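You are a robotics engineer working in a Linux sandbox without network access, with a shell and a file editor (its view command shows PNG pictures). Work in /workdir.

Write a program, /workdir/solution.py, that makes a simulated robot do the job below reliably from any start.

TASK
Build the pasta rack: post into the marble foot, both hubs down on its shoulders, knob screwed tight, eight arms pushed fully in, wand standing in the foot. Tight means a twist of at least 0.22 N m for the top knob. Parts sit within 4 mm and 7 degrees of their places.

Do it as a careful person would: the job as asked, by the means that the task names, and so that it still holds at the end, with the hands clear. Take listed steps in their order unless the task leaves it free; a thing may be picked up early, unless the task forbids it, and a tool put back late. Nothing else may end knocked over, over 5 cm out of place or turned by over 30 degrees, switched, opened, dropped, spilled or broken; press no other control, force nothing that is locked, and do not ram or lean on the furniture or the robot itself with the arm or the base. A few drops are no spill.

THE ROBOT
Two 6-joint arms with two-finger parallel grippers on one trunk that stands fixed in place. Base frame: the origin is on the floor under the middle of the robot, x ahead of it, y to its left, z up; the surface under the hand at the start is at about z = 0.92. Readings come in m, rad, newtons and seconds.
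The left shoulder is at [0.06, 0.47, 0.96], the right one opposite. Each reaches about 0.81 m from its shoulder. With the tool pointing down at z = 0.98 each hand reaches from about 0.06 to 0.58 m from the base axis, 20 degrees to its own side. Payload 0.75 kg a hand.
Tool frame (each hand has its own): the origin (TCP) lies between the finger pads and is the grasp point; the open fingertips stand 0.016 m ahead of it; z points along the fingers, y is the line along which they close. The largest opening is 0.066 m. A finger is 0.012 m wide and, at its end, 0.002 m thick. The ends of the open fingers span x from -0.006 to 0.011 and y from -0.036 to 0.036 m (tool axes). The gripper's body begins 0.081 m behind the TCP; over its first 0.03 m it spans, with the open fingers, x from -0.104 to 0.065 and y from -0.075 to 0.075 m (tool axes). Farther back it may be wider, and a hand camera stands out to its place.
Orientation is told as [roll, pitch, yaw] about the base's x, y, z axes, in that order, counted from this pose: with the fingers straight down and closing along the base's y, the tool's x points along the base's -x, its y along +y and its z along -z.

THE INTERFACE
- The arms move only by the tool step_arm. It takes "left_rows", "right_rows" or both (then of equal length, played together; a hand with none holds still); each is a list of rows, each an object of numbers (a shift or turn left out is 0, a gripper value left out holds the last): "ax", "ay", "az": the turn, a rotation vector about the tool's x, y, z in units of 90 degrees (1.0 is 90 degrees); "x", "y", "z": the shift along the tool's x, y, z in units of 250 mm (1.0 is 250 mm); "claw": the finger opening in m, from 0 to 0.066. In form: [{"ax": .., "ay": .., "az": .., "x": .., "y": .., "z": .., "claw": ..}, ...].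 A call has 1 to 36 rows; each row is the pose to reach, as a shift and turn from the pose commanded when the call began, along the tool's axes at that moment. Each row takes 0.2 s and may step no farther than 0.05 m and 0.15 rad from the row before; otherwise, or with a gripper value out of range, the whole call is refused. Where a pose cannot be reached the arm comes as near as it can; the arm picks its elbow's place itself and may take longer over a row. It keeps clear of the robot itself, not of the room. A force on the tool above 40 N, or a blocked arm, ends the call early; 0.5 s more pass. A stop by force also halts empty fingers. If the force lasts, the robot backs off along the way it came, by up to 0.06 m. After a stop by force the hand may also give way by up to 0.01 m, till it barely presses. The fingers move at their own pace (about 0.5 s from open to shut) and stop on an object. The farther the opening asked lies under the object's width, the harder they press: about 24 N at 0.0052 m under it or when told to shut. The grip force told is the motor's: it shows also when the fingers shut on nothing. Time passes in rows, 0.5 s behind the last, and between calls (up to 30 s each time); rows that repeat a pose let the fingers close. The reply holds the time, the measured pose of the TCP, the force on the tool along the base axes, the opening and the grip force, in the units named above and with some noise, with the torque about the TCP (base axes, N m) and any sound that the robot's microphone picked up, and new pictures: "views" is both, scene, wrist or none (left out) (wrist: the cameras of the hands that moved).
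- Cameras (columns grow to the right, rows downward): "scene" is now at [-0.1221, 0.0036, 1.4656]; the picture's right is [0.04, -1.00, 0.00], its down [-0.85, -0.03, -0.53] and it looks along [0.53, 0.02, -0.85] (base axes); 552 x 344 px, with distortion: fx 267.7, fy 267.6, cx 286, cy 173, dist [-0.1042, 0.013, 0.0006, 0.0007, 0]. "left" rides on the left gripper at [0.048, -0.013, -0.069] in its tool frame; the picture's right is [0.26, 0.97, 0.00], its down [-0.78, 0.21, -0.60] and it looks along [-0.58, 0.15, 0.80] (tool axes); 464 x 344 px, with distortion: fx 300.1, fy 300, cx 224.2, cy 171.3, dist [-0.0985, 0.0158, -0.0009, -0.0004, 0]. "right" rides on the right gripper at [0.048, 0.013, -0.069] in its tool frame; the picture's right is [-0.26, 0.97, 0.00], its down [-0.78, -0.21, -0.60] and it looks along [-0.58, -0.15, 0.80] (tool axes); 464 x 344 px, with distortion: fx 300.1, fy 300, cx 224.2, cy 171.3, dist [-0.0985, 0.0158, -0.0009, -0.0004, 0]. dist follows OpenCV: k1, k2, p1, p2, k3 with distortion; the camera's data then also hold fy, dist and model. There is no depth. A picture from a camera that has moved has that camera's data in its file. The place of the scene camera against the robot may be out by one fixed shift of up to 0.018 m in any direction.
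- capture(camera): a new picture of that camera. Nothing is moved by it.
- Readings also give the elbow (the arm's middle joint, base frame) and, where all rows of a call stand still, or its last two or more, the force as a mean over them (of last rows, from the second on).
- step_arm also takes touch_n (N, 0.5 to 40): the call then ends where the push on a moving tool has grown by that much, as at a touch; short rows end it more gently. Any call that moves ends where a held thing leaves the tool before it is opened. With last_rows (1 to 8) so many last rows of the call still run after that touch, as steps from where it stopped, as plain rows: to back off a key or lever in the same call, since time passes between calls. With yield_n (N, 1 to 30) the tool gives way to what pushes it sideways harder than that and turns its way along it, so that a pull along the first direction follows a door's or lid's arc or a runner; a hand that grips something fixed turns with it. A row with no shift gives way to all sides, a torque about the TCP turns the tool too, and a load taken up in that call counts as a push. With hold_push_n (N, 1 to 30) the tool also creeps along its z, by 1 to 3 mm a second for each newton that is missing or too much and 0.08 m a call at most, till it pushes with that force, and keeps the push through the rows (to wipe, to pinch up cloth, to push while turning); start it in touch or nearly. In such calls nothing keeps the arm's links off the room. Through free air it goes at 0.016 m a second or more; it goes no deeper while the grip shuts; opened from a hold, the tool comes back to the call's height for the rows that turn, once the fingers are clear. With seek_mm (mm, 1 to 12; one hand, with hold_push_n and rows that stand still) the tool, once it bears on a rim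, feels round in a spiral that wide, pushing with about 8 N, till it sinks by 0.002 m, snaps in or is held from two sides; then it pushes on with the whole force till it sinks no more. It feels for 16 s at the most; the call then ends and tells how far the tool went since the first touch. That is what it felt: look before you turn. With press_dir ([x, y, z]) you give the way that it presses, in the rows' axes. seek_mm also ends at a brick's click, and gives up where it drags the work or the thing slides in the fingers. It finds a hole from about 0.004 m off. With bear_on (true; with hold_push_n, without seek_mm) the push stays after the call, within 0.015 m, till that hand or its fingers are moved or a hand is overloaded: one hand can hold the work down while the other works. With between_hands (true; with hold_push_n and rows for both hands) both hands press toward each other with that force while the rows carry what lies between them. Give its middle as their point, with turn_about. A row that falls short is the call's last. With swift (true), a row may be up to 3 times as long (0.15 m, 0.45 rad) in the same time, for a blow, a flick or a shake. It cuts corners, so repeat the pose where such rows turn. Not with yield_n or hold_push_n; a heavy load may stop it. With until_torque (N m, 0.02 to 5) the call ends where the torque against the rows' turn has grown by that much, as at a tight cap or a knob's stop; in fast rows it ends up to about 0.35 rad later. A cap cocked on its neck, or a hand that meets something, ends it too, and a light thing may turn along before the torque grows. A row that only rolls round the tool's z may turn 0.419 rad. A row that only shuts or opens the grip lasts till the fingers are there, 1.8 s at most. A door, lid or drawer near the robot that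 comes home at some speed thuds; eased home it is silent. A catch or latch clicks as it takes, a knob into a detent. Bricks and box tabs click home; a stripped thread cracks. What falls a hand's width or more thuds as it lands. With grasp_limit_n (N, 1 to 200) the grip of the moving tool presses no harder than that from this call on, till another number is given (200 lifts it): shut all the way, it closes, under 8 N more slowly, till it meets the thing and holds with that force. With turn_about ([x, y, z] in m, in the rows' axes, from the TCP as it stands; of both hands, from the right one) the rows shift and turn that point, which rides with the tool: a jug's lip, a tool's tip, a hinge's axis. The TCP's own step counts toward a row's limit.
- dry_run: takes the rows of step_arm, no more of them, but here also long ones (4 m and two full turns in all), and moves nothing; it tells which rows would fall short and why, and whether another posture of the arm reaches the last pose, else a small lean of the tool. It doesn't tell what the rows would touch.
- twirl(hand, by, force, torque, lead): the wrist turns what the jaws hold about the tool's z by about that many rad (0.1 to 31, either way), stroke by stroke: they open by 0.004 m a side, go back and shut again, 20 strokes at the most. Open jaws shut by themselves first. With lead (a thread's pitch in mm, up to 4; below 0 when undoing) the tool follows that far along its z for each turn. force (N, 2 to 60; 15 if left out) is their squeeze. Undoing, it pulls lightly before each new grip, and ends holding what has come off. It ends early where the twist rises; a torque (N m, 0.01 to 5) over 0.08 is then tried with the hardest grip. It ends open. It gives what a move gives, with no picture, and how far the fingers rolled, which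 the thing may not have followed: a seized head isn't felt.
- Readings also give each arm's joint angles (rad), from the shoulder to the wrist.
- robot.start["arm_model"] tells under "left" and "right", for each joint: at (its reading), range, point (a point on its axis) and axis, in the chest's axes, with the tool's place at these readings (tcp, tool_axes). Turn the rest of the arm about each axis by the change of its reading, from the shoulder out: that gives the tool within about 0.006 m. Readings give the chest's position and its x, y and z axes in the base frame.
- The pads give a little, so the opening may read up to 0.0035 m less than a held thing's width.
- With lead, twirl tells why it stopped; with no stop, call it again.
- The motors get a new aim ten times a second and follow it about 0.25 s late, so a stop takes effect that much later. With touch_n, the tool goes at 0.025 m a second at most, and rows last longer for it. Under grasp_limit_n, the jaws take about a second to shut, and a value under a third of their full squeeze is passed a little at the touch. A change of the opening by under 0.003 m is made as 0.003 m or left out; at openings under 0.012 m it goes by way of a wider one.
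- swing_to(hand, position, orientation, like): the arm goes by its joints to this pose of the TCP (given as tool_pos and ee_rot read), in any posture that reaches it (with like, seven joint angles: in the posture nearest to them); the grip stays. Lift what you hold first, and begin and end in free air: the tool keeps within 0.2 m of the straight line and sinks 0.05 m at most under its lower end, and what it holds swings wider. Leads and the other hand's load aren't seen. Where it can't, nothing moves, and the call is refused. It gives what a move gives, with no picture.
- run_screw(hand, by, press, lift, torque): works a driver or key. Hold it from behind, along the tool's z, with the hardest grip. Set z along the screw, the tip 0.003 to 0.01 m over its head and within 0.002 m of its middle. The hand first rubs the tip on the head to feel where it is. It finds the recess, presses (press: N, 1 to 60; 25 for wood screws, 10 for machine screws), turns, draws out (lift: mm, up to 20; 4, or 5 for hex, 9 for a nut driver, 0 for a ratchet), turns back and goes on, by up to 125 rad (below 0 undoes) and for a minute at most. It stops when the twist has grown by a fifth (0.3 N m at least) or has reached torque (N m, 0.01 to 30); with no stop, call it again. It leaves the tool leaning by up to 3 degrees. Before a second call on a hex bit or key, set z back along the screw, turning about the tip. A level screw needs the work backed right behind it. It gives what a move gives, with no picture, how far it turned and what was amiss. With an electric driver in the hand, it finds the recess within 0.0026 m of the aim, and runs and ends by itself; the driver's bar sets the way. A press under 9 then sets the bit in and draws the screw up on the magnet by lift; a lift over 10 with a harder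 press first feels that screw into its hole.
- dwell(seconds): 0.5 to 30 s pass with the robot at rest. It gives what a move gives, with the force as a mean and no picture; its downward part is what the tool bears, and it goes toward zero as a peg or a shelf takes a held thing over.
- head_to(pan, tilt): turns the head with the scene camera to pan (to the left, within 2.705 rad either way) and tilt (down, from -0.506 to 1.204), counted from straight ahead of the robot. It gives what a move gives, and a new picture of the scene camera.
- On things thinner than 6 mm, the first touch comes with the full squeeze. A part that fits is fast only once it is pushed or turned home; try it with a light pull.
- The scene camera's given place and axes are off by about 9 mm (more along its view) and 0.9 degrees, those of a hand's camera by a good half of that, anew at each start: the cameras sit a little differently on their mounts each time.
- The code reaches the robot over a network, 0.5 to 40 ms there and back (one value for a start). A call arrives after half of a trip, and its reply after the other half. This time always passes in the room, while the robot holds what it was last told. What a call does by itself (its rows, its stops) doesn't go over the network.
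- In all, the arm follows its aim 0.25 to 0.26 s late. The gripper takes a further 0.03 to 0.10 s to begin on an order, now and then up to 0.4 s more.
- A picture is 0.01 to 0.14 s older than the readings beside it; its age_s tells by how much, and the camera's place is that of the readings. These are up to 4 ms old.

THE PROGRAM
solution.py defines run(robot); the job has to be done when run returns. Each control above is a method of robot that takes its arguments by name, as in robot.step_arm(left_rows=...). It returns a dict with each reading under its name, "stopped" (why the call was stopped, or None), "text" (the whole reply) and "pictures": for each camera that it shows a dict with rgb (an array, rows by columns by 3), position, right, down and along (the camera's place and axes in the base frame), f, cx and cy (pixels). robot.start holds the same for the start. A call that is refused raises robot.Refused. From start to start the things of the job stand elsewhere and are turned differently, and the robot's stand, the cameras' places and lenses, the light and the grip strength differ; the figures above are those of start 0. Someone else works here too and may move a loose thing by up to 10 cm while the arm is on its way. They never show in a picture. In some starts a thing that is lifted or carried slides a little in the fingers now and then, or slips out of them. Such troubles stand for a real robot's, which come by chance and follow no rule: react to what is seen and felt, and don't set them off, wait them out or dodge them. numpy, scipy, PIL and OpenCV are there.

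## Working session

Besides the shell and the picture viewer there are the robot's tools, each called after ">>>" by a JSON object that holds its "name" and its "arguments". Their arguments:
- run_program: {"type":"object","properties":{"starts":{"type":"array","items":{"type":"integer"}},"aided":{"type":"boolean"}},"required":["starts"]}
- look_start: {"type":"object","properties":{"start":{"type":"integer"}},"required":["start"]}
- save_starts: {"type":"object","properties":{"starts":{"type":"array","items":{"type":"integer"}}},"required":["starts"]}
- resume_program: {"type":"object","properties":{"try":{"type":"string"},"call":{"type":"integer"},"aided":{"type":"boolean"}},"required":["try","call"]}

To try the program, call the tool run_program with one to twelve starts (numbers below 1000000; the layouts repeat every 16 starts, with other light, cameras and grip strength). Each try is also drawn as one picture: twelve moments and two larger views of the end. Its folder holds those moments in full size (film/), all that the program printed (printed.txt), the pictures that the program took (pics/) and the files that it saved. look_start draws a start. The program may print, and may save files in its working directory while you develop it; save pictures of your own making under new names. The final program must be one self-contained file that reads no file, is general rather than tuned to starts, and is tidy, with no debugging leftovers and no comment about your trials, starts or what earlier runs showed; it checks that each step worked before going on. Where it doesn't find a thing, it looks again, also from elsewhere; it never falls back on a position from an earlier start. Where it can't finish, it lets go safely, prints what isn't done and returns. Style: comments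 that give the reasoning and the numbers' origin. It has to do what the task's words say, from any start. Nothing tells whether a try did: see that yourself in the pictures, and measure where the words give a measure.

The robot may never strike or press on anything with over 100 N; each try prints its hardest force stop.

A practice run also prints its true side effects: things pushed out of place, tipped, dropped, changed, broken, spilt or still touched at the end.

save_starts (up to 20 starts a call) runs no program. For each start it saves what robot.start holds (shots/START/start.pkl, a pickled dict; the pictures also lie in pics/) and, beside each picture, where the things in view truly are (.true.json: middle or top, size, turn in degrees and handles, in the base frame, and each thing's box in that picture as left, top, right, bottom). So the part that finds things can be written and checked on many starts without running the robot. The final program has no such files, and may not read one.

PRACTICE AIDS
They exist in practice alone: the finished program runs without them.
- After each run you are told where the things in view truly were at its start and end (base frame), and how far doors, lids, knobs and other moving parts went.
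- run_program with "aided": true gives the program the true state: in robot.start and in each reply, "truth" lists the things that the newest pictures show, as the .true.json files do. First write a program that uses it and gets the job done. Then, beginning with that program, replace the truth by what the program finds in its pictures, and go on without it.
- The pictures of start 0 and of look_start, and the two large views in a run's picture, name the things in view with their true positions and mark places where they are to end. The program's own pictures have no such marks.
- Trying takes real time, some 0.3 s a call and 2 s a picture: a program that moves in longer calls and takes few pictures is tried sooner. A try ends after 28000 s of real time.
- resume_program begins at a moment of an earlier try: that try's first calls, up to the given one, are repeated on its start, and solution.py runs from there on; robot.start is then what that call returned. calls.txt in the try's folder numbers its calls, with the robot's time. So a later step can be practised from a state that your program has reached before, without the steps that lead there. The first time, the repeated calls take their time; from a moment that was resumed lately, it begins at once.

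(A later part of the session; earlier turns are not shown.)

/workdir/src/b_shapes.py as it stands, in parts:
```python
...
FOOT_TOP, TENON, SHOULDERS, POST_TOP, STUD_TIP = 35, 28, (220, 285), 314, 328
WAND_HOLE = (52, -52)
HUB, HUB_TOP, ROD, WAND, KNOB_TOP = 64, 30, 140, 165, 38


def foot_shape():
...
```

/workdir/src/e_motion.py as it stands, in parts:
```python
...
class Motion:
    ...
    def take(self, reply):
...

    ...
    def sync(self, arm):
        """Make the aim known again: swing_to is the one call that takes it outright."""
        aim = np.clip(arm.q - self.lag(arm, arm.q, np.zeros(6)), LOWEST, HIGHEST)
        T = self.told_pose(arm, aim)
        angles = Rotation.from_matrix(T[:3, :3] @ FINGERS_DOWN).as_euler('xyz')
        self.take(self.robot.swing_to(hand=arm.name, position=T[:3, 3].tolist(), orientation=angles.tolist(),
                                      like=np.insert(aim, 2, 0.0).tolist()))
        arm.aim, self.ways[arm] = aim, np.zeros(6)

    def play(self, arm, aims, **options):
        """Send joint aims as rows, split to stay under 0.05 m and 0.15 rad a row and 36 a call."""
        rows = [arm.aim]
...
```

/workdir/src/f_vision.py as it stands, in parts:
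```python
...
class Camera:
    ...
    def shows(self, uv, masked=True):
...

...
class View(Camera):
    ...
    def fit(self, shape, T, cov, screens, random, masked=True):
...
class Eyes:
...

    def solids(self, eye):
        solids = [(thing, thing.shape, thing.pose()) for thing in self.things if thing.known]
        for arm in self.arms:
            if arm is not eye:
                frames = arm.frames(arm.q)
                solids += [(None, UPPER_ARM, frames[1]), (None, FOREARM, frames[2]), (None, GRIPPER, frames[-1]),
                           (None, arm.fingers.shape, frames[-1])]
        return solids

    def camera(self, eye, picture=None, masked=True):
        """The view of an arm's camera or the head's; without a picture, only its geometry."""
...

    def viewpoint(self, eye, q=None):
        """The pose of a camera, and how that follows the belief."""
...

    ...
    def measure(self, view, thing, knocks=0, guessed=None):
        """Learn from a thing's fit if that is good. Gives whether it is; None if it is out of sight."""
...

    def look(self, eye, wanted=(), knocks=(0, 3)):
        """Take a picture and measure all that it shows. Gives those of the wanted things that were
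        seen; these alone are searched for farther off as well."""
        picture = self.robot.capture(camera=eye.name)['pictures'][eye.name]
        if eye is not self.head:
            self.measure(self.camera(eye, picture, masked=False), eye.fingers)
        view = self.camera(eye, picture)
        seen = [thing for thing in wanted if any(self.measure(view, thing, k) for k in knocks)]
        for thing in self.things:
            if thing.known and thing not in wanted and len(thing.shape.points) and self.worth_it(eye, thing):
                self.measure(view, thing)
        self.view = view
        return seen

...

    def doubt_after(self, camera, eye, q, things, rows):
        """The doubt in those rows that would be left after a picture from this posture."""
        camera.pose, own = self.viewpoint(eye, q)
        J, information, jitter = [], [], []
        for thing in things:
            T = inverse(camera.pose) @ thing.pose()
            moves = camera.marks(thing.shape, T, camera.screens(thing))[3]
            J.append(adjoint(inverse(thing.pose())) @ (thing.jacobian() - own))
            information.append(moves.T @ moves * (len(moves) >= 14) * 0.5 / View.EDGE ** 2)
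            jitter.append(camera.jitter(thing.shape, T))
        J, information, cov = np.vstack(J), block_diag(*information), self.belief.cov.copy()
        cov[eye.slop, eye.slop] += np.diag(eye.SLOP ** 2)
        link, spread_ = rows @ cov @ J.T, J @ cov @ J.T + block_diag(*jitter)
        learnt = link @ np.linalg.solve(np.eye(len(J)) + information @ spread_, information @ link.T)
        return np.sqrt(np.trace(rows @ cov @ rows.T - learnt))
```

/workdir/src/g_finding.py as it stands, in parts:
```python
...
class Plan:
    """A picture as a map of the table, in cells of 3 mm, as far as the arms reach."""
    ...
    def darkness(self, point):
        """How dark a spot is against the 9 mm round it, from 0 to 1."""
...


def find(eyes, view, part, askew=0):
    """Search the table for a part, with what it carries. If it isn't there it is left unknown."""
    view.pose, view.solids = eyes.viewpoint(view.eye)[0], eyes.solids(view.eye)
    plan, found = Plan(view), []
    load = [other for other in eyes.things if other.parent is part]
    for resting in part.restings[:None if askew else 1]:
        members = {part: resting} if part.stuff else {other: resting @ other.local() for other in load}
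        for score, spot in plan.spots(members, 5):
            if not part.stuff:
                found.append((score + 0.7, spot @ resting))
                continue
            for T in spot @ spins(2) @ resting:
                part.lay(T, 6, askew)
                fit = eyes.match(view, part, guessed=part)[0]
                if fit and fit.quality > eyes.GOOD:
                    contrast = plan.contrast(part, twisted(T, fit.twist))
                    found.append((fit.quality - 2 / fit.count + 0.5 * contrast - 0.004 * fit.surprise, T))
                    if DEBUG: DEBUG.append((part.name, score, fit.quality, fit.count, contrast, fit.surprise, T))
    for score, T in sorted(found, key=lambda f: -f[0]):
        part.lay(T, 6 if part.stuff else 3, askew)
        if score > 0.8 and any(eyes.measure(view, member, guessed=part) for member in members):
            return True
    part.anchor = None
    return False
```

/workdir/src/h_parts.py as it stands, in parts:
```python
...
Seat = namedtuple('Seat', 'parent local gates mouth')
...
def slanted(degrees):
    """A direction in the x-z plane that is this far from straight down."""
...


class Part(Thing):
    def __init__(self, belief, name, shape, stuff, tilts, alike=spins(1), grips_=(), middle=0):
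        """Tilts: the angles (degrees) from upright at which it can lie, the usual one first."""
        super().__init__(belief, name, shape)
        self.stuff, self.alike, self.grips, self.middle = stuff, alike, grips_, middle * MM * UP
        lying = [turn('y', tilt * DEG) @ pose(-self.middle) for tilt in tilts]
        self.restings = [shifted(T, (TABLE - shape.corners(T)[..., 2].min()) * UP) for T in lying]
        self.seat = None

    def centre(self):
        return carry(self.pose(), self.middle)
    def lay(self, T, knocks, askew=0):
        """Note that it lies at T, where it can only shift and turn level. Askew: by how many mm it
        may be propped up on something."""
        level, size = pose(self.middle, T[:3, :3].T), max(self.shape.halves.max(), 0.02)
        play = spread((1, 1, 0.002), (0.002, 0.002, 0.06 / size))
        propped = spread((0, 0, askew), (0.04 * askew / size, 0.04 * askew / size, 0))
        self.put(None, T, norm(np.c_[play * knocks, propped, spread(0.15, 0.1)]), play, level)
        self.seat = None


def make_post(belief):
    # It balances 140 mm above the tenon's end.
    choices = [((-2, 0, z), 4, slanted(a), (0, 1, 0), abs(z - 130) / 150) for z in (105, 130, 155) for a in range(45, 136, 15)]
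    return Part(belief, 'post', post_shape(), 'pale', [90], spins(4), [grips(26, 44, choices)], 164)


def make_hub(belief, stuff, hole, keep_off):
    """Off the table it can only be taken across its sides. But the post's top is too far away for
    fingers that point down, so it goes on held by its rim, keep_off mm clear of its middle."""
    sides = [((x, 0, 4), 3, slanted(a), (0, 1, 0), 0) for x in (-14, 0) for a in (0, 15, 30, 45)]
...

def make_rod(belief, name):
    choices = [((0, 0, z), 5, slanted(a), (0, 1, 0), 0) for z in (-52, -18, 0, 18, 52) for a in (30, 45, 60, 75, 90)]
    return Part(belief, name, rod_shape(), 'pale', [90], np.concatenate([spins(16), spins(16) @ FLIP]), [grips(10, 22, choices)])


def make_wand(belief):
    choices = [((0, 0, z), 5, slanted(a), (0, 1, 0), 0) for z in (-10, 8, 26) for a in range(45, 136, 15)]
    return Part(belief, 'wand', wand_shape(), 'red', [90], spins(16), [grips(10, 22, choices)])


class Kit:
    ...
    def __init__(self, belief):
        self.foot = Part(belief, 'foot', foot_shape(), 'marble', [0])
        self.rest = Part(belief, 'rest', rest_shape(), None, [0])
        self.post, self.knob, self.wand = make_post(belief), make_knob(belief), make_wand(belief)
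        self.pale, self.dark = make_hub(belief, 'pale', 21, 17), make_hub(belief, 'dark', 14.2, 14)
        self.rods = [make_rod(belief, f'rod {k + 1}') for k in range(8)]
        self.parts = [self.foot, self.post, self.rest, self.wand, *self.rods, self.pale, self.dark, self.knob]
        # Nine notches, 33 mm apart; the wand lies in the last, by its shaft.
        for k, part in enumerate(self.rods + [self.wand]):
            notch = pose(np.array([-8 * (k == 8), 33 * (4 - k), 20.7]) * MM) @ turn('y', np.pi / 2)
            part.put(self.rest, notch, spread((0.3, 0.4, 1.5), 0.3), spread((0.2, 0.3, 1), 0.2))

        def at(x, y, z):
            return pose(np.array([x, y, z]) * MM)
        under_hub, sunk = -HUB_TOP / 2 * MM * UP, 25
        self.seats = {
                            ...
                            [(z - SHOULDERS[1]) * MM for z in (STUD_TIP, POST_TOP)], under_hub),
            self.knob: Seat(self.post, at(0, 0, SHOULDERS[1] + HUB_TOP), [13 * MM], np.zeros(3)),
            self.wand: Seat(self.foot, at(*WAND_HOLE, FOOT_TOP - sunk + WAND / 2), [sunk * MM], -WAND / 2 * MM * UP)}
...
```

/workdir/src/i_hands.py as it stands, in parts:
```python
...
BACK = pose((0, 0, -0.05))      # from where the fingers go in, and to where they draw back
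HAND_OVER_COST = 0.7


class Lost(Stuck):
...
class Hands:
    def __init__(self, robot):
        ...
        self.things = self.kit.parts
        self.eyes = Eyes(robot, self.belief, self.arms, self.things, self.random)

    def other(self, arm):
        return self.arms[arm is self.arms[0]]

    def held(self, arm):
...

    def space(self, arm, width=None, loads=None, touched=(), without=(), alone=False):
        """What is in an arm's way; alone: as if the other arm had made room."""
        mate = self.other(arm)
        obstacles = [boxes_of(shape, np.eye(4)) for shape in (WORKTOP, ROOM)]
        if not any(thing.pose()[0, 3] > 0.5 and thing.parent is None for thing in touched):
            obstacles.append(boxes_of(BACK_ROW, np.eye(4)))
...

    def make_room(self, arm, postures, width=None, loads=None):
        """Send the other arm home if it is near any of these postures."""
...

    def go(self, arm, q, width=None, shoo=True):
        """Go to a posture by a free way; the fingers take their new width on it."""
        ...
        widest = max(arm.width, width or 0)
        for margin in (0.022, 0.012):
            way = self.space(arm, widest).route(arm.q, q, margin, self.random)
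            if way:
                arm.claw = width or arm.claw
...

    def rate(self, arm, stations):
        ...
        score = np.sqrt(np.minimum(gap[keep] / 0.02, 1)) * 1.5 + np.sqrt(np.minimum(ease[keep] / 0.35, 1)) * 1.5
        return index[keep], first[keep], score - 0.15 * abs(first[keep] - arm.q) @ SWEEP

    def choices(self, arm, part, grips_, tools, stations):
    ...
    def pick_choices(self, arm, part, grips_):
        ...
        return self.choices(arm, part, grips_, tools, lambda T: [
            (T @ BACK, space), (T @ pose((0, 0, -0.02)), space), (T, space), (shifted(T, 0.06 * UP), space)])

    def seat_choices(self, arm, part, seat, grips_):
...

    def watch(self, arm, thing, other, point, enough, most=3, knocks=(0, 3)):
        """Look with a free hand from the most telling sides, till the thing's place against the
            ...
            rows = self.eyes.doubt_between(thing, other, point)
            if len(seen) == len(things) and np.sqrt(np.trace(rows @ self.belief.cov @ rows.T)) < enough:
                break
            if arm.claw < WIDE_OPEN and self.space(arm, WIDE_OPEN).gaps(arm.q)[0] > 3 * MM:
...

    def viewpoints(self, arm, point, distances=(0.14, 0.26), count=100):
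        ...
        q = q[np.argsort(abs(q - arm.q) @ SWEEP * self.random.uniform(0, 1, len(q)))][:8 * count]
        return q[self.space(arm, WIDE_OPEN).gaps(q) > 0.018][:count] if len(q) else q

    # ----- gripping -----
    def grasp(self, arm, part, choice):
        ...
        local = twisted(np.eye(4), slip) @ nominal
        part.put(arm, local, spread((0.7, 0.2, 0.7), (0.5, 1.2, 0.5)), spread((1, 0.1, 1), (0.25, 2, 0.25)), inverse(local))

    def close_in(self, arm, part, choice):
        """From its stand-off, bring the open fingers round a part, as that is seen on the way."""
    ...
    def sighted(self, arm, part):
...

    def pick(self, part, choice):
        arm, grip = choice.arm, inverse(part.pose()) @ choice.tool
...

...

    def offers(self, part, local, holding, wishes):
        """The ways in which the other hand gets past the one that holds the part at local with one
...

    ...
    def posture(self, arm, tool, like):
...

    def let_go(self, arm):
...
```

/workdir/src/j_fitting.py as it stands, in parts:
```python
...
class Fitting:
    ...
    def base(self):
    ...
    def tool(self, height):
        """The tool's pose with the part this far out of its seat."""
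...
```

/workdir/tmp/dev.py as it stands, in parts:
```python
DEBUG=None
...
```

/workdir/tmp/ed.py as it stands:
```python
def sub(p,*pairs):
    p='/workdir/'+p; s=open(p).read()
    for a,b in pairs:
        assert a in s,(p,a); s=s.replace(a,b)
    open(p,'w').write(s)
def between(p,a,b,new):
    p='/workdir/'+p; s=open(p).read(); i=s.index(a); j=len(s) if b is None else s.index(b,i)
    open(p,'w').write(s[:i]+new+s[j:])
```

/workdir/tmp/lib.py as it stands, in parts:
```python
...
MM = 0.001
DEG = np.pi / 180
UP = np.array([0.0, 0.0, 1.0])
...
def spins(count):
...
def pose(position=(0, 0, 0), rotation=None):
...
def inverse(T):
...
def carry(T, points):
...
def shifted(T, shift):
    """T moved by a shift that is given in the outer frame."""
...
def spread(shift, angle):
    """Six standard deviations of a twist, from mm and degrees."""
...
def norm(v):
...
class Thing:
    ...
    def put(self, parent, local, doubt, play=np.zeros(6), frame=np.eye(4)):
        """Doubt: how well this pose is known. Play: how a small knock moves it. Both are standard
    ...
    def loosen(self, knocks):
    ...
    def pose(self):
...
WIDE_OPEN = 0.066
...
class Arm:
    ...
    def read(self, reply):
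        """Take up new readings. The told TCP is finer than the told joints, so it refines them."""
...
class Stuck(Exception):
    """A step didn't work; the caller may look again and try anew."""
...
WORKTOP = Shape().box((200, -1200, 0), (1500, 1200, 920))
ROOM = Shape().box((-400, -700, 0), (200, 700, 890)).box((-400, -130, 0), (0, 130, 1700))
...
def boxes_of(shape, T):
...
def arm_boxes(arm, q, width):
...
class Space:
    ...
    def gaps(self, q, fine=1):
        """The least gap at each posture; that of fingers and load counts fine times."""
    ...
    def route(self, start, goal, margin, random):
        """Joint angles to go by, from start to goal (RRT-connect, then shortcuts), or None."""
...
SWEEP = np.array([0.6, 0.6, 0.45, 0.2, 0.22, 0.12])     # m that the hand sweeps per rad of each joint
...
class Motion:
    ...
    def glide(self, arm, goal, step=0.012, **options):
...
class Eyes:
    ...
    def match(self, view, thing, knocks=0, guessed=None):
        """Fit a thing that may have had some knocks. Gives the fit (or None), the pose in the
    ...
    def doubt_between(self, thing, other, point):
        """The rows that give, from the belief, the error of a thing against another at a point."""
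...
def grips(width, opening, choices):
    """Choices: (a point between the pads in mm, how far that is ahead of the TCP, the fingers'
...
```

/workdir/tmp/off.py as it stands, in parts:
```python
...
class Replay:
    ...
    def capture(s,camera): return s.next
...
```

```bash
cd /workdir && cat > tmp/e1.py <<'EOF'
exec(open('/workdir/tmp/ed.py').read())
# ---- parts
sub('src/h_parts.py',
("""        self.seat = None

    def centre(self):""","""        self.seat, self.home = None, False      # the seat it is in, and whether it was seen to be fully in

    def centre(self):"""),
("""        self.put(None, T, norm(np.c_[play * knocks, propped, spread(0.15, 0.1)]), play, level)
        self.seat = None
""","""        self.put(None, T, norm(np.c_[play * knocks, propped, spread(0.15, 0.1)]), play, level)
        self.seat, self.home = None, False

    def lodge(self, seat, height, doubt):
        \"\"\"Note that it is in a seat, this far short of home. It can rock about the hole's rim.\"\"\"
        rim = pose(seat.mouth + min(seat.gates[-1], TENON * MM) * UP)
        self.put(seat.parent, seat.local @ pose(height * UP), spread((0.4, 0.4, doubt / MM), (1, 1, 2)),
                 spread((0.1, 0.1, 0.1), (0.5, 0.5, 0.5)), rim)
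        self.seat, self.home = seat, False

    def lose(self):
        self.parent, self.anchor, self.seat, self.home = None, None, None, False
"""),
("""    choices = [((0, 0, z), 5, slanted(a), (0, 1, 0), 0) for z in (-52, -18, 0, 18, 52) for a in (30, 45, 60, 75, 90)]
""","""    choices = [((0, 0, z), 5, slanted(a), (0, 1, 0), 0) for z in (-52, -18, 0, 18, 52) for a in (30, 45, 60, 75, 90)]
    choices += FINGERTIPS
"""),
("""    choices = [((0, 0, z), 5, slanted(a), (0, 1, 0), 0) for z in (-10, 8, 26) for a in range(45, 136, 15)]
""","""    choices = [((0, 0, z), 5, slanted(a), (0, 1, 0), 0) for z in (-10, 8, 26) for a in range(45, 136, 15)]
    choices += FINGERTIPS
"""),
("""def make_rod(belief, name):""","""# A stick that lies on the bare table leaves the fingertips room to pass its middle by 3 mm only.
FINGERTIPS = [((0, 0, z), 13, slanted(90), (0, 1, 0), 0.8) for z in (-25, 0, 25)]


def make_rod(belief, name):"""),
("""self.knob: Seat(self.post, at(0, 0, SHOULDERS[1] + HUB_TOP), [13 * MM], np.zeros(3)),""",
 """self.knob: Seat(self.post, at(0, 0, SHOULDERS[1] + HUB_TOP + THREAD), [7 * MM], np.zeros(3)),"""),
)
sub('src/b_shapes.py',("HUB, HUB_TOP, ROD, WAND, KNOB_TOP = 64, 30, 140, 165, 38\n","HUB, HUB_TOP, ROD, WAND, KNOB_TOP = 64, 30, 140, 165, 38\nTHREAD = 6      # the knob slides down the stud till it is this far over the hub; then the thread begins\n"))
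# ---- motion
sub('src/e_motion.py',("""        self.take(self.robot.swing_to(hand=arm.name, position=T[:3, 3].tolist(), orientation=angles.tolist(),
                                      like=np.insert(aim, 2, 0.0).tolist()))
""","""        try:
            self.take(self.robot.swing_to(hand=arm.name, position=T[:3, 3].tolist(), orientation=angles.tolist(),
                                          like=np.insert(aim, 2, 0.0).tolist()))
        except self.robot.Refused:
            aim = arm.q.copy()      # which is where a stop leaves it
"""))
# ---- vision
sub('src/f_vision.py',("""    def solids(self, eye):""","""    def remember(self):
        \"\"\"Gives a function that takes back all that is learnt from now on.\"\"\"
        mean, cov, notes = self.belief.mean.copy(), self.belief.cov.copy(), [dict(vars(thing)) for thing in self.things]

        def take_back():
            self.belief.mean, self.belief.cov = mean.copy(), cov.copy()
            for thing, note in zip(self.things, notes):
                vars(thing).update(note)
        return take_back

    def solids(self, eye):"""),
("""    def look(self, eye, wanted=(), knocks=(0, 3)):
        \"\"\"Take a picture and measure all that it shows. Gives those of the wanted things that were
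        seen; these alone are searched for farther off as well.\"\"\"
        picture = self.robot.capture(camera=eye.name)['pictures'][eye.name]
        if eye is not self.head:
            self.measure(self.camera(eye, picture, masked=False), eye.fingers)
        view = self.camera(eye, picture)
""","""    def capture(self, eye):
        \"\"\"A new view. A hand's own fingers show in it, and tell how its camera sits.\"\"\"
        picture = self.robot.capture(camera=eye.name)['pictures'][eye.name]
        if eye is not self.head:
            self.measure(self.camera(eye, picture, masked=False), eye.fingers)
        return self.camera(eye, picture)

    def look(self, eye, wanted=(), knocks=(0, 3)):
        \"\"\"Take a picture and measure all that it shows. Gives those of the wanted things that were
        seen; these alone are searched for farther off as well.\"\"\"
        view = self.capture(eye)
"""),
("""    def doubt_after(self""","""    def doubt(self, rows):
        return np.sqrt(np.trace(rows @ self.belief.cov @ rows.T))

    def doubt_after(self"""))
# ---- finding
sub('src/g_finding.py',
("""    view.pose, view.solids = eyes.viewpoint(view.eye)[0], eyes.solids(view.eye)
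    plan, found = Plan(view), []""","""    part.lose()
    view.pose, view.solids = eyes.viewpoint(view.eye)[0], eyes.solids(view.eye)
    plan, found = Plan(view), []"""),
("""                    if DEBUG: DEBUG.append((part.name, score, fit.quality, fit.count, contrast, fit.surprise, T))
""",""),
("""        part.lay(T, 6 if part.stuff else 3, askew)
        if score > 0.8 and any(eyes.measure(view, member, guessed=part) for member in members):
            return True
    part.anchor = None
    return False
""","""        part.lay(T, 6 if part.stuff else 3, askew)
        if part.name == 'foot':
            # Only the wand's hole tells its corners apart: it is dark by 0.4, veins by 0.1.
            holes = [plan.darkness(carry(T @ spin, np.array([*WAND_HOLE, FOOT_TOP]) * MM)) for spin in spins(4)]
            part.lay(T @ spins(4)[np.argmax(holes)], 6)
            score *= max(holes) > 0.22
        if score > 0.8 and any(eyes.measure(view, member, guessed=part) for member in members):
            return True
    part.lose()
    return False
"""),
("found.append((fit.quality - 2 / fit.count + 0.5 * contrast - 0.004 * fit.surprise, T))","found.append((fit.quality - 2 / fit.count + 0.5 * contrast - 0.004 * fit.surprise, T))"),
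)
EOF
python3 tmp/e1.py && cat tmp/o5.py && sed -n 85,125p src/g_finding.py
```

```text
exec(open('/workdir/tmp/off.py').read())
sel=list(map(int,sys.argv[1:]))
for s,st,views,truth in scenes():
    if sel and s not in sel: continue
    R=Replay(st); H=Hands(R); E=H.eyes; K=H.kit; r=views[0][1]; H.motion.take(r); E.place_head(r['pictures']['scene'])
    v=E.camera(E.head,r['pictures']['scene']); t0=time.time(); line=f'{s:2d}'
    for p in (K.foot,K.post,K.rest,K.pale,K.dark,K.knob):
        DEBUG=[0]; ok=find(E,v,p)
        if p is K.rest: line+=f' rods {sum(bool(E.measure(v,x)) for x in [K.wand]+K.rods)}'
        if not ok: line+=f' | {p.name} MISSING'; continue
        T=true_of(p,truth)
        if p is K.foot: sh=p.centre()-T[:3,3]
        T=shifted(T,sh); d=(p.centre()-carry(T,p.middle))*1e3
        ang=min(norm(twist_between(T@a,p.pose())[3:]) for a in (spins(4) if p is K.foot else p.alike))/DEG
        line+=f' | {p.name[:4]} {norm(d):.0f}/{ang:.0f}'
        c=[(x[2]+.5*x[4]-.004*x[5],x) for x in DEBUG[1:]]
        isg=lambda x:norm(carry(x[1][6],p.middle)-carry(T,p.middle))<0.05 and x[1][6][:3,2]@T[:3,2]>0; good=[x for x in c if isg(x)]; bad=[x for x in c if not isg(x)]
        for g in (good,bad):
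            if g: x=max(g,key=lambda x:x[0]); line+=f' {"+" if g is good else "-"}{x[0]-2/x[1][3]:.2f}'
        if p is K.foot:
            P=Plan(v); dk=[P.darkness(carry(T@np.eye(4) if 0 else p.pose()@a,np.array(WAND_HOLE+(FOOT_TOP,))*MM)) for a in spins(4)]; k=int(np.argmax(dk))
            line+=f' hole{"OK" if norm(twist_between(T,p.pose()@spins(4)[k])[3:])<.2 else "BAD"} {sorted(dk)[-1]:.2f},{sorted(dk)[-2]:.2f}'
    print(line,f'{time.time()-t0:.0f}s',flush=True)
        """How dark a spot is against the 9 mm round it, from 0 to 1."""
        ring = point + 0.011 * spins(8)[:, :3, 0]
        uv = self.view.project(carry(inverse(self.view.pose), np.vstack([point + 0.002 * spins(8)[:, :3, 0], ring])))
        grey = cv2.remap(self.view.image, uv[None].astype(np.float32), None, cv2.INTER_LINEAR)[0].sum(1)
        return 1 - grey[:8].mean() / np.median(grey[8:]) if self.view.shows(uv).all() else 0.0


def find(eyes, view, part, askew=0):
    """Search the table for a part, with what it carries. If it isn't there it is left unknown."""
    part.lose()
    view.pose, view.solids = eyes.viewpoint(view.eye)[0], eyes.solids(view.eye)
    plan, found = Plan(view), []
    load = [other for other in eyes.things if other.parent is part]
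    for resting in part.restings[:None if askew else 1]:
        members = {part: resting} if part.stuff else {other: resting @ other.local() for other in load}
        for score, spot in plan.spots(members, 5):
            if not part.stuff:
                found.append((score + 0.7, spot @ resting))
                continue
            for T in spot @ spins(2) @ resting:
                part.lay(T, 6, askew)
                fit = eyes.match(view, part, guessed=part)[0]
                if fit and fit.quality > eyes.GOOD:
                    contrast = plan.contrast(part, twisted(T, fit.twist))
                    found.append((fit.quality - 2 / fit.count + 0.5 * contrast - 0.004 * fit.surprise, T))
    for score, T in sorted(found, key=lambda f: -f[0]):
        part.lay(T, 6 if part.stuff else 3, askew)
        if part.name == 'foot':
            # Only the wand's hole tells its corners apart: it is dark by 0.4, veins by 0.1.
            holes = [plan.darkness(carry(T @ spin, np.array([*WAND_HOLE, FOOT_TOP]) * MM)) for spin in spins(4)]
            part.lay(T @ spins(4)[np.argmax(holes)], 6)
            score *= max(holes) > 0.22
        if score > 0.8 and any(eyes.measure(view, member, guessed=part) for member in members):
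            return True
    part.lose()
    return False
```

```bash
cd /workdir && cat > tmp/e1.py <<'EOF'
exec(open('/workdir/tmp/ed.py').read())
between('src/g_finding.py',"    for score, T in sorted(found",None,'''    for score, T in sorted(found, key=lambda f: -f[0]):
        part.lay(T, 6 if part.stuff else 3, askew)
        if score > 0.8 and any(eyes.measure(view, member, guessed=part) for member in members):
            if part.name != 'foot':
                return True
            # Only the wand's hole tells the foot's corners apart. It is dark by 0.4, a vein by 0.1.
            turns = part.pose() @ spins(4)
            holes = [plan.darkness(carry(T, np.array([*WAND_HOLE, FOOT_TOP]) * MM)) for T in turns]
            part.lay(turns[np.argmax(holes)], 2)
            if max(holes) > 0.22 and eyes.measure(view, part, guessed=part):
                return True
    part.lose()
    return False
''')
sub('src/i_hands.py',
("""        self.eyes = Eyes(robot, self.belief, self.arms, self.things, self.random)
""","""        self.eyes = Eyes(robot, self.belief, self.arms, self.things, self.random)
        self.headroom = 0.09        # kept free over the whole table, for what isn't known of it
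        self.kept_free = []         # boxes that one arm is about to pass through while the other watches
        self.whim = 0.0             # chance in the choice of grips, so that a new try isn't the same
"""),
("""    def space(self, arm, width=None, loads=None, touched=(), without=(), alone=False):
        \"\"\"What is in an arm's way; alone: as if the other arm had made room.\"\"\"
        mate = self.other(arm)
        obstacles = [boxes_of(shape, np.eye(4)) for shape in (WORKTOP, ROOM)]
""","""    def space(self, arm, width=None, loads=None, touched=(), without=(), alone=False, high=False):
        \"\"\"What is in an arm's way. Alone: as if the other arm had made room; high: with headroom.\"\"\"
        mate = self.other(arm)
        obstacles = [boxes_of(WORKTOP, pose(high * self.headroom * UP)), boxes_of(ROOM, np.eye(4)), *self.kept_free]
"""),
("""        for margin in (0.022, 0.012):
            way = self.space(arm, widest).route(arm.q, q, margin, self.random)
""","""        ends = np.array([arm.q, q])
        high = (self.space(arm, widest, high=True).gaps(ends) >= np.minimum(self.space(arm, widest).gaps(ends), 3 * MM)).all()
        for margin in (0.022, 0.012):
            way = self.space(arm, widest, high=high).route(arm.q, q, margin, self.random)
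"""),
("""        return index[keep], first[keep], score - 0.15 * abs(first[keep] - arm.q) @ SWEEP
""","""        score += self.whim * self.random.normal(size=len(score))
        return index[keep], first[keep], score - 0.15 * abs(first[keep] - arm.q) @ SWEEP
"""),
("""            (T @ BACK, space), (T @ pose((0, 0, -0.02)), space), (T, space), (shifted(T, 0.06 * UP), space)])
""","""            (T @ BACK @ BACK, space), (T @ BACK, space), (T @ pose((0, 0, -0.02)), space), (T, space), (shifted(T, LIFT), space)])
"""),
("""HAND_OVER_COST = 0.7
""","""LIFT = 0.065 * UP
HAND_OVER_COST = 0.7
"""),
("""            if len(seen) == len(things) and np.sqrt(np.trace(rows @ self.belief.cov @ rows.T)) < enough:
""","""            if len(seen) == len(things) and self.eyes.doubt(rows) < enough:
"""),
("""        return q[self.space(arm, WIDE_OPEN).gaps(q) > 0.018][:count] if len(q) else q
""","""        return q[self.space(arm, WIDE_OPEN, high=True).gaps(q) > 0.018][:count] if len(q) else q

    def glance(self):
        \"\"\"Ask the head's camera whether something has been moved. An arm may hide a part from it,
        so only a part that shows elsewhere counts. Nothing else is learnt from so far away.\"\"\"
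        eyes = self.eyes
        view = eyes.capture(eyes.head)
        for part in self.things:
            fit = part.known and part.parent is None and part.stuff and eyes.match(view, part, 1)[0]
            if fit and fit.quality < eyes.GOOD:
                take_back, before = eyes.remember(), part.centre()
                if find(eyes, view, part) and 8 * MM < norm(part.centre() - before) < 0.15:
                    raise Stuck(f'the {part.name} has been moved')
                take_back()
"""),
)
between('src/i_hands.py',"    def pick(self, part, choice):","    def offers(",'''    def take(self, part, choice):
        """Grip a part where it is."""
        arm, grip = choice.arm, inverse(part.pose()) @ choice.tool
        self.make_room(arm, np.array([choice.q, self.posture(arm, choice.tool, choice.q)]), WIDE_OPEN)
        postures = np.array([choice.q, self.posture(arm, choice.tool @ BACK, choice.q)])
        self.go(arm, choice.q, WIDE_OPEN if self.space(arm, WIDE_OPEN).gaps(postures).min() > 0.008 else choice.grips.opening)
        self.glance()
        self.motion.glide(arm, choice.tool @ BACK, 0.02)
        self.sighted(arm, part)
        arm.claw = choice.grips.opening
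        self.close_in(arm, part, choice._replace(placed=part.pose(), tool=part.pose() @ grip))

    def pick(self, part, choice):
        self.take(part, choice)
        self.motion.glide(choice.arm, shifted(choice.arm.pose(), LIFT))
        self.check_held(choice.arm, part)

    def check_held(self, arm, part):
        if arm.width < arm.held_width - 3 * MM:
            part.lose()
            raise Stuck(f'the {part.name} has slipped out of the fingers')

''')
sub('src/i_hands.py',("""spread((1, 0.1, 1), (0.25, 2, 0.25)), inverse(local))
""","""spread((1, 0.1, 1), (0.25, 2, 0.25)), inverse(local))
        part.seat, part.home = None, False
"""))
between('src/j_fitting.py',"    def watch(self",None,'''    def insert(self):
        self.stage()
        try:
            for gate in self.seat.gates:
                self.enter(gate)
            self.push_home()
        except Stuck:
            self.withdraw()
            raise

    def stage(self):
        """Bring the part before its seat, and keep the rest of its way free of the other arm."""
        hands, arm, part = self.hands, self.arm, self.part
        passing = np.array([self.choice.q] + [hands.posture(arm, self.choice.tool @ T, self.choice.q) for T in (np.eye(4), BACK)])
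        hands.make_room(arm, passing)
        hands.go(arm, self.choice.q)
        hands.check_held(arm, part)
        hands.glance()
        hands.kept_free = [arm_boxes(arm, q, arm.opening) for q in passing] + [boxes_of(part.shape, self.base())]
        part.loosen(3)      # it may have slid in the fingers on the way
        self.watch(1.5 * MM)

    def watch(self, enough):
        things, point = (self.part, self.seat.parent), carry(self.base(), self.seat.mouth + self.height() * UP)
        for knocks in (3, 9):
            seen = self.hands.watch(self.eye, *things, point, enough, knocks=(0, knocks))
            if len(seen) == 2 and self.hands.eyes.doubt(self.hands.eyes.doubt_between(*things, point)) < enough + 0.6 * MM:
                return
        self.hands.check_held(self.arm, self.part)
        raise Lost(self.seat.parent if self.part in seen else self.part)

    def enter(self, gate):
        """Get the part well past the rim of a hole. Where it catches, back off and look anew."""
        inside = max(gate - 8 * MM, 0)
        for _ in range(4):
            if self.height() < gate + 5 * MM or self.creep(gate + 5 * MM, 0.01):
                self.line_up(gate + 4 * MM)
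                self.watch(0.3 * MM)
                self.line_up(gate + 3 * MM)
                if self.creep(inside, 2.5 * MM) and self.height_in_picture() < gate - 4 * MM:
                    return
            self.line_up(self.height() + 8 * MM)
            self.part.loosen(1)
            self.seat.parent.loosen(1)
        raise Stuck(f'the {self.part.name} does not go in')

    def line_up(self, height):
        for _ in range(8):
            error = self.error()
            if norm(error[:2]) < 0.4 * MM and norm(error[3:]) < 0.8 * DEG and abs(error[2] - height) < 1.5 * MM:
                return
            self.motion.glide(self.arm, self.tool(height), hold=1)

    def creep(self, goal, step):
        """Go down to a height in steps, mending the line on the way. Gives whether it got there."""
        height = self.height()
        while height > goal:
            height = max(height - step, goal)
            for _ in range(3):
                self.motion.glide(self.arm, self.tool(height), 0.004, hold=1, learn=0.3)
                if norm(self.error()[:2]) < 0.9 * MM:
                    break
            # In free air the soft arm trails its aim by under 3 mm.
            if self.height() > height + 4.5 * MM:
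                return False
        return True

    def height_in_picture(self):
        """The post leans by 2.5 degrees at a touch, which the arm cannot feel, and stands up again
        when let go. So a picture has to tell how far in the part is; it is then forgotten."""
        eyes, things = self.hands.eyes, [self.seat.parent, self.part]
        take_back = eyes.remember()
        self.hands.kit.post.loosen(2 * (self.hands.kit.post.seat is not None))
        self.part.loosen(0.5)
        eyes.look(self.eye, things)
        height = self.height()
        take_back()
        return height

    def push_home(self):
        """The arm is a spring of 0.75 N/mm, so aiming past the seat pushes with up to 9 N. At a
        rod, the post's lean takes up 9 mm of that, and the foot would tip at 5 N."""
        self.creep(0, 5 * MM if self.height() < 0.02 else 0.01)
        for past in (4, 8, 12):
            self.motion.glide(self.arm, self.tool(-past * MM), 0.003, hold=1, learn=0)
            height = self.height_in_picture()
            if height < 1.5 * MM:
                break
        if height > 4 * MM:
            raise Stuck(f'the {self.part.name} stops {height / MM:.0f} mm short')
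        self.motion.glide(self.arm, self.tool(0), 0.003, learn=0)

    def withdraw(self):
        self.hands.check_held(self.arm, self.part) if self.part.parent is self.arm else None
        if self.part.parent is self.arm:
            self.motion.glide(self.arm, self.tool(self.seat.gates[0] + 0.02), 0.005, learn=0)

    def release(self):
        self.part.lodge(self.seat, 0, 2 * MM)
        self.hands.let_go(self.arm)
        self.hands.kept_free = []
''')
EOF
python3 tmp/e1.py; cut -c1-200 runs/013_start0/printed.txt | head -60; cut -c1-200 runs/014_start0/printed.txt
```

```text
15.197947520630814 -308.0 -372.0
first 27.197947520630834 (np.float64(-0.20260144609128597), array([-0.  ,  0.  ,  0.01])) [-0.13 -0.12  0.19]
[<<run_path>.Part object at 0x7f398ee10510>] [ 0.   0.1  6.3 -0.2  0.  -0. ]
23
[state k2 at call 230, t=389]
0 lag 0.3 0.1 [ 0.01 -1.15  6.81] [0.14 0.4  7.71] 0.17 0.24 -0.08 0.0313 0.0311 h 6.96 235
1 lag -0.0 -0.1 [ 0.53 -1.3   6.78] [-0.92  0.04  7.96] 0.15 0.26 0.13 0.03 0.03 h 6.73 241
2 lag 0.2 0.1 [-0.36 -0.23  6.42] [-0.02 -0.08  7.39] -0.08 0.25 0.05 0.0309 0.0307 h 6.6 246
3 lag -0.2 -0.2 [ 0.15 -0.23  6.75] [-0.4   0.36  7.78] -0.16 0.23 0.04 0.0307 0.0304 h 6.29 251
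4 lag 0.1 0.1 [-0.47  0.13  6.92] [-0.35  0.07  7.62] -0.09 0.22 0.13 0.0311 0.0309 h 6.16 256
5 lag -0.1 -0.2 [-0.15 -0.76  6.45] [-0.45  0.16  7.16] -0.1 -0.01 0.03 0.0309 0.0307 h 5.85 261
6 lag 0.1 0.1 [ 0.04 -0.28  6.18] [-0.03 -0.22  7.01] -0.07 0.27 0.02 0.0309 0.0307 h 5.64 266
7 lag 0.1 0.2 [-0.16  0.07  5.85] [ 0.49 -0.75  6.7 ] -0.06 0.19 0.03 0.0309 0.0307 h 5.31 271
8 lag 0.4 0.3 [-0.06  0.11  6.55] [0.47 0.24 7.02] 0.11 0.23 -0.01 0.0313 0.0309 h 5.04 276
9 lag 0.4 0.3 [ 0.5  -0.94  5.48] [0.38 0.3  6.04] -0.2 0.25 0.01 0.0307 0.0304 h 4.84 281
10 lag 0.4 0.2 [ 0.04 -0.61  5.41] [0.28 0.32 6.31] -0.05 0.25 -0.04 0.0309 0.0304 h 4.42 286
11 lag 0.1 0.1 [0.39 0.31 4.87] [-0.16  0.75  5.67] -0.04 0.25 0.04 0.0307 0.0304 h 4.28 291
12 lag 0.2 0.2 [ 0.12 -0.1   4.93] [0.01 0.36 5.61] -0.1 0.28 0.09 0.0309 0.0304 h 4.11 296
13 lag 0.3 0.3 [ 0.12 -0.07  5.49] [-0.1   0.94  6.01] -0.21 0.15 0.12 0.0309 0.0307 h 3.88 301
14 lag -0.0 -0.2 [ 0.17 -0.83  4.07] [0.19 0.23 4.71] 0.18 0.24 -0.05 0.0309 0.0304 h 3.55 306
15 lag 0.2 0.1 [ 0.2  -0.18  3.85] [-0.51  1.    4.35] -0.14 0.24 0.13 0.0307 0.0302 h 3.26 311
16 lag 0.3 0.2 [ 0.24 -0.14  3.65] [-0.18 -0.01  4.19] 0.15 0.24 0.12 0.0309 0.0304 h 3.04 316
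17 lag 0.1 0.1 [ 0.31 -0.45  2.8 ] [0.24 0.44 3.4 ] 0.21 0.29 0.06 0.0307 0.0304 h 2.8 321
18 lag 0.5 0.3 [0.04 0.66 3.55] [ 0.66 -0.13  4.18] 0.01 0.24 -0.02 0.0309 0.0307 h 2.55 326
19 lag 0.1 0.1 [ 1.45 -2.04  2.89] [-0.22  0.36  3.44] 0.18 0.27 0.07 0.0307 0.0302 h 2.28 331
20 lag 0.1 0.0 [0.1  0.16 3.53] [-0.47  0.52  4.17] -0.16 0.26 0.08 0.0309 0.0307 h 2.14 336
21 lag 0.1 0.1 [ 0.42 -0.32  2.73] [-0.03  0.18  2.82] -0.09 0.23 0.05 0.0307 0.0304 h 1.77 341
22 lag 0.4 0.4 [-0.02 -0.31  2.53] [-0.18  0.65  2.82] 0.03 0.25 0.04 0.0309 0.0304 h 1.57 346
23 lag 0.3 0.2 [0.53 0.3  0.91] [-1.08 -0.84  1.37] -0.01 0.41 -0.01 0.0307 0.0302 h 1.24 351
24 lag -0.0 -0.0 [-0.24  0.09  1.55] [-2.67 -1.78  1.95] 0.02 0.4 0.09 0.0311 0.0262 h 1.36 356
25 lag 0.3 0.2 [0.4  0.04 1.77] [-2.43 -1.89  1.84] -0.15 0.34 0.13 0.0307 0.026 h 1.24 361
26 lag 0.0 0.0 [ 0.02 -0.24  0.86] [-1.47 -1.28  1.19] -0.19 0.21 0.09 0.0307 0.026 h 1.3 366
27 lag 0.1 0.0 [-0.06 -0.23  1.25] [-1.86 -1.47  1.07] -0.27 0.32 0.01 0.0309 0.0258 h 1.43 371
28 lag 0.2 0.1 [ 0.2  -0.26  1.66] [-1.57 -1.51  0.98] -0.06 0.23 0.1 0.0309 0.026 h 1.35 376
29 lag -0.1 -0.1 [0.14 0.01 1.27] [-2.06 -1.69  1.28] -0.31 0.26 0.11 0.0309 0.0258 h 1.53 381
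['stopped', 'text', 'clock', 'left_tool_pos', 'left_ee_rot', 'left_wrist_force', 'left_moment', 'left_gripper_width', 'left_finger_force', 'left_joint angles', 'left_elbow', 'right_tool_pos', 'right_e
[[  0.07   0.3    0.23   0.35   0.47   0.27   0.61   0.54   0.48   0.63   0.9 ]
 [  0.09  -0.13   0.34  -0.16  -0.17   1.04   2.03   1.97   2.86   2.26   2.23]
 [  0.21   0.23   1.22   0.8    0.81  -0.94  -0.79  -0.78  -0.98  -0.86  -0.93]
 [  0.46   0.9    0.7    0.27   0.3    0.2   -1.11  -1.1   -1.42  -1.5   -1.58]
 [  0.17   0.13   0.13   0.08   0.01   0.07   0.1    0.12   0.16   0.16   0.18]
 [ 46.4   46.4   46.4   46.4   46.4   46.4   46.4   46.4   46.4   46.4   46.4 ]
 [  5.4    5.     5.5    5.3    6.1   -5.9   -8.9   -8.4   -9.8  -11.1  -13.2 ]
 [-15.1  -13.5  -12.9  -11.5  -10.9    7.4    7.7    7.5    7.1    8.3    8.5 ]
 [  8.9    8.     7.3    8.3    8.4   -5.5   -7.2   -7.5   -7.6   -9.5  -10.1 ]]
[116.0]
[[  0.45   0.23   0.42   0.48   0.3    0.26   0.5    0.67   0.55   0.54   0.61]
 [  0.75   0.21   0.09   0.32   0.6    0.41  -0.11  -0.2   -0.37  -0.38  -0.92]
 [ -1.03  -0.96  -0.38  -1.02  -0.62  -0.24  -0.52  -0.14  -0.25  -0.23  -0.6 ]
 [  1.04   1.12   1.23   1.36   1.38   1.47   1.18   1.23   1.36   1.54   1.92]
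 [  0.24   0.22   0.19   0.13   0.05   0.1    0.14   0.18   0.22   0.3    0.43]
 [ 30.7   30.7   30.7   30.7   30.7   30.7   30.4   30.4   30.4   30.4   30.2 ]
 [  5.5    4.4    5.6    7.     5.5   -6.9   -9.2   -8.3   -9.9  -11.2  -12.4 ]
 [-15.3  -12.8  -12.7  -12.4  -10.3    6.7    6.6    5.8    5.7    7.6    7.5 ]
 [  8.4    7.9    6.8    6.7    7.2    0.    -0.2    0.1   -0.4   -1.3   -2.6 ]]
[30.0]
[[  0.67   0.36   0.36   0.36   0.39   0.35   0.4    0.6    0.66   0.78   0.69]
 [  0.65   0.33   1.13   0.9    1.09   1.38   0.19  -1.69  -1.91  -2.08  -2.5 ]
 [ -0.43  -0.39   0.39   0.62   0.94   0.    -0.42  -1.    -1.01  -1.41  -1.95]
 [  1.09   1.23   1.59   1.78   1.94   1.92   1.92   1.53   1.37   1.39   1.78]
 [  0.49   0.26   0.38   0.27   0.29   0.25   0.37   0.44   0.42   0.55   0.45]
 [ 31.1   29.6   29.    28.8   28.1   27.7   27.3   26.9   26.5   26.2   26.2 ]
 [  5.4    5.     5.1    6.8    7.8   -4.5   -6.5   -7.8   -9.3  -10.9  -13.6 ]
 [-15.3  -14.2  -13.8  -11.6  -12.4    4.1    4.5    3.     2.2    3.1    3.  ]
 [  8.7    7.6    7.7    7.8    9.3    0.2   -0.9   -1.    -0.4   -1.1   -1.6 ]]
[20.0]
```

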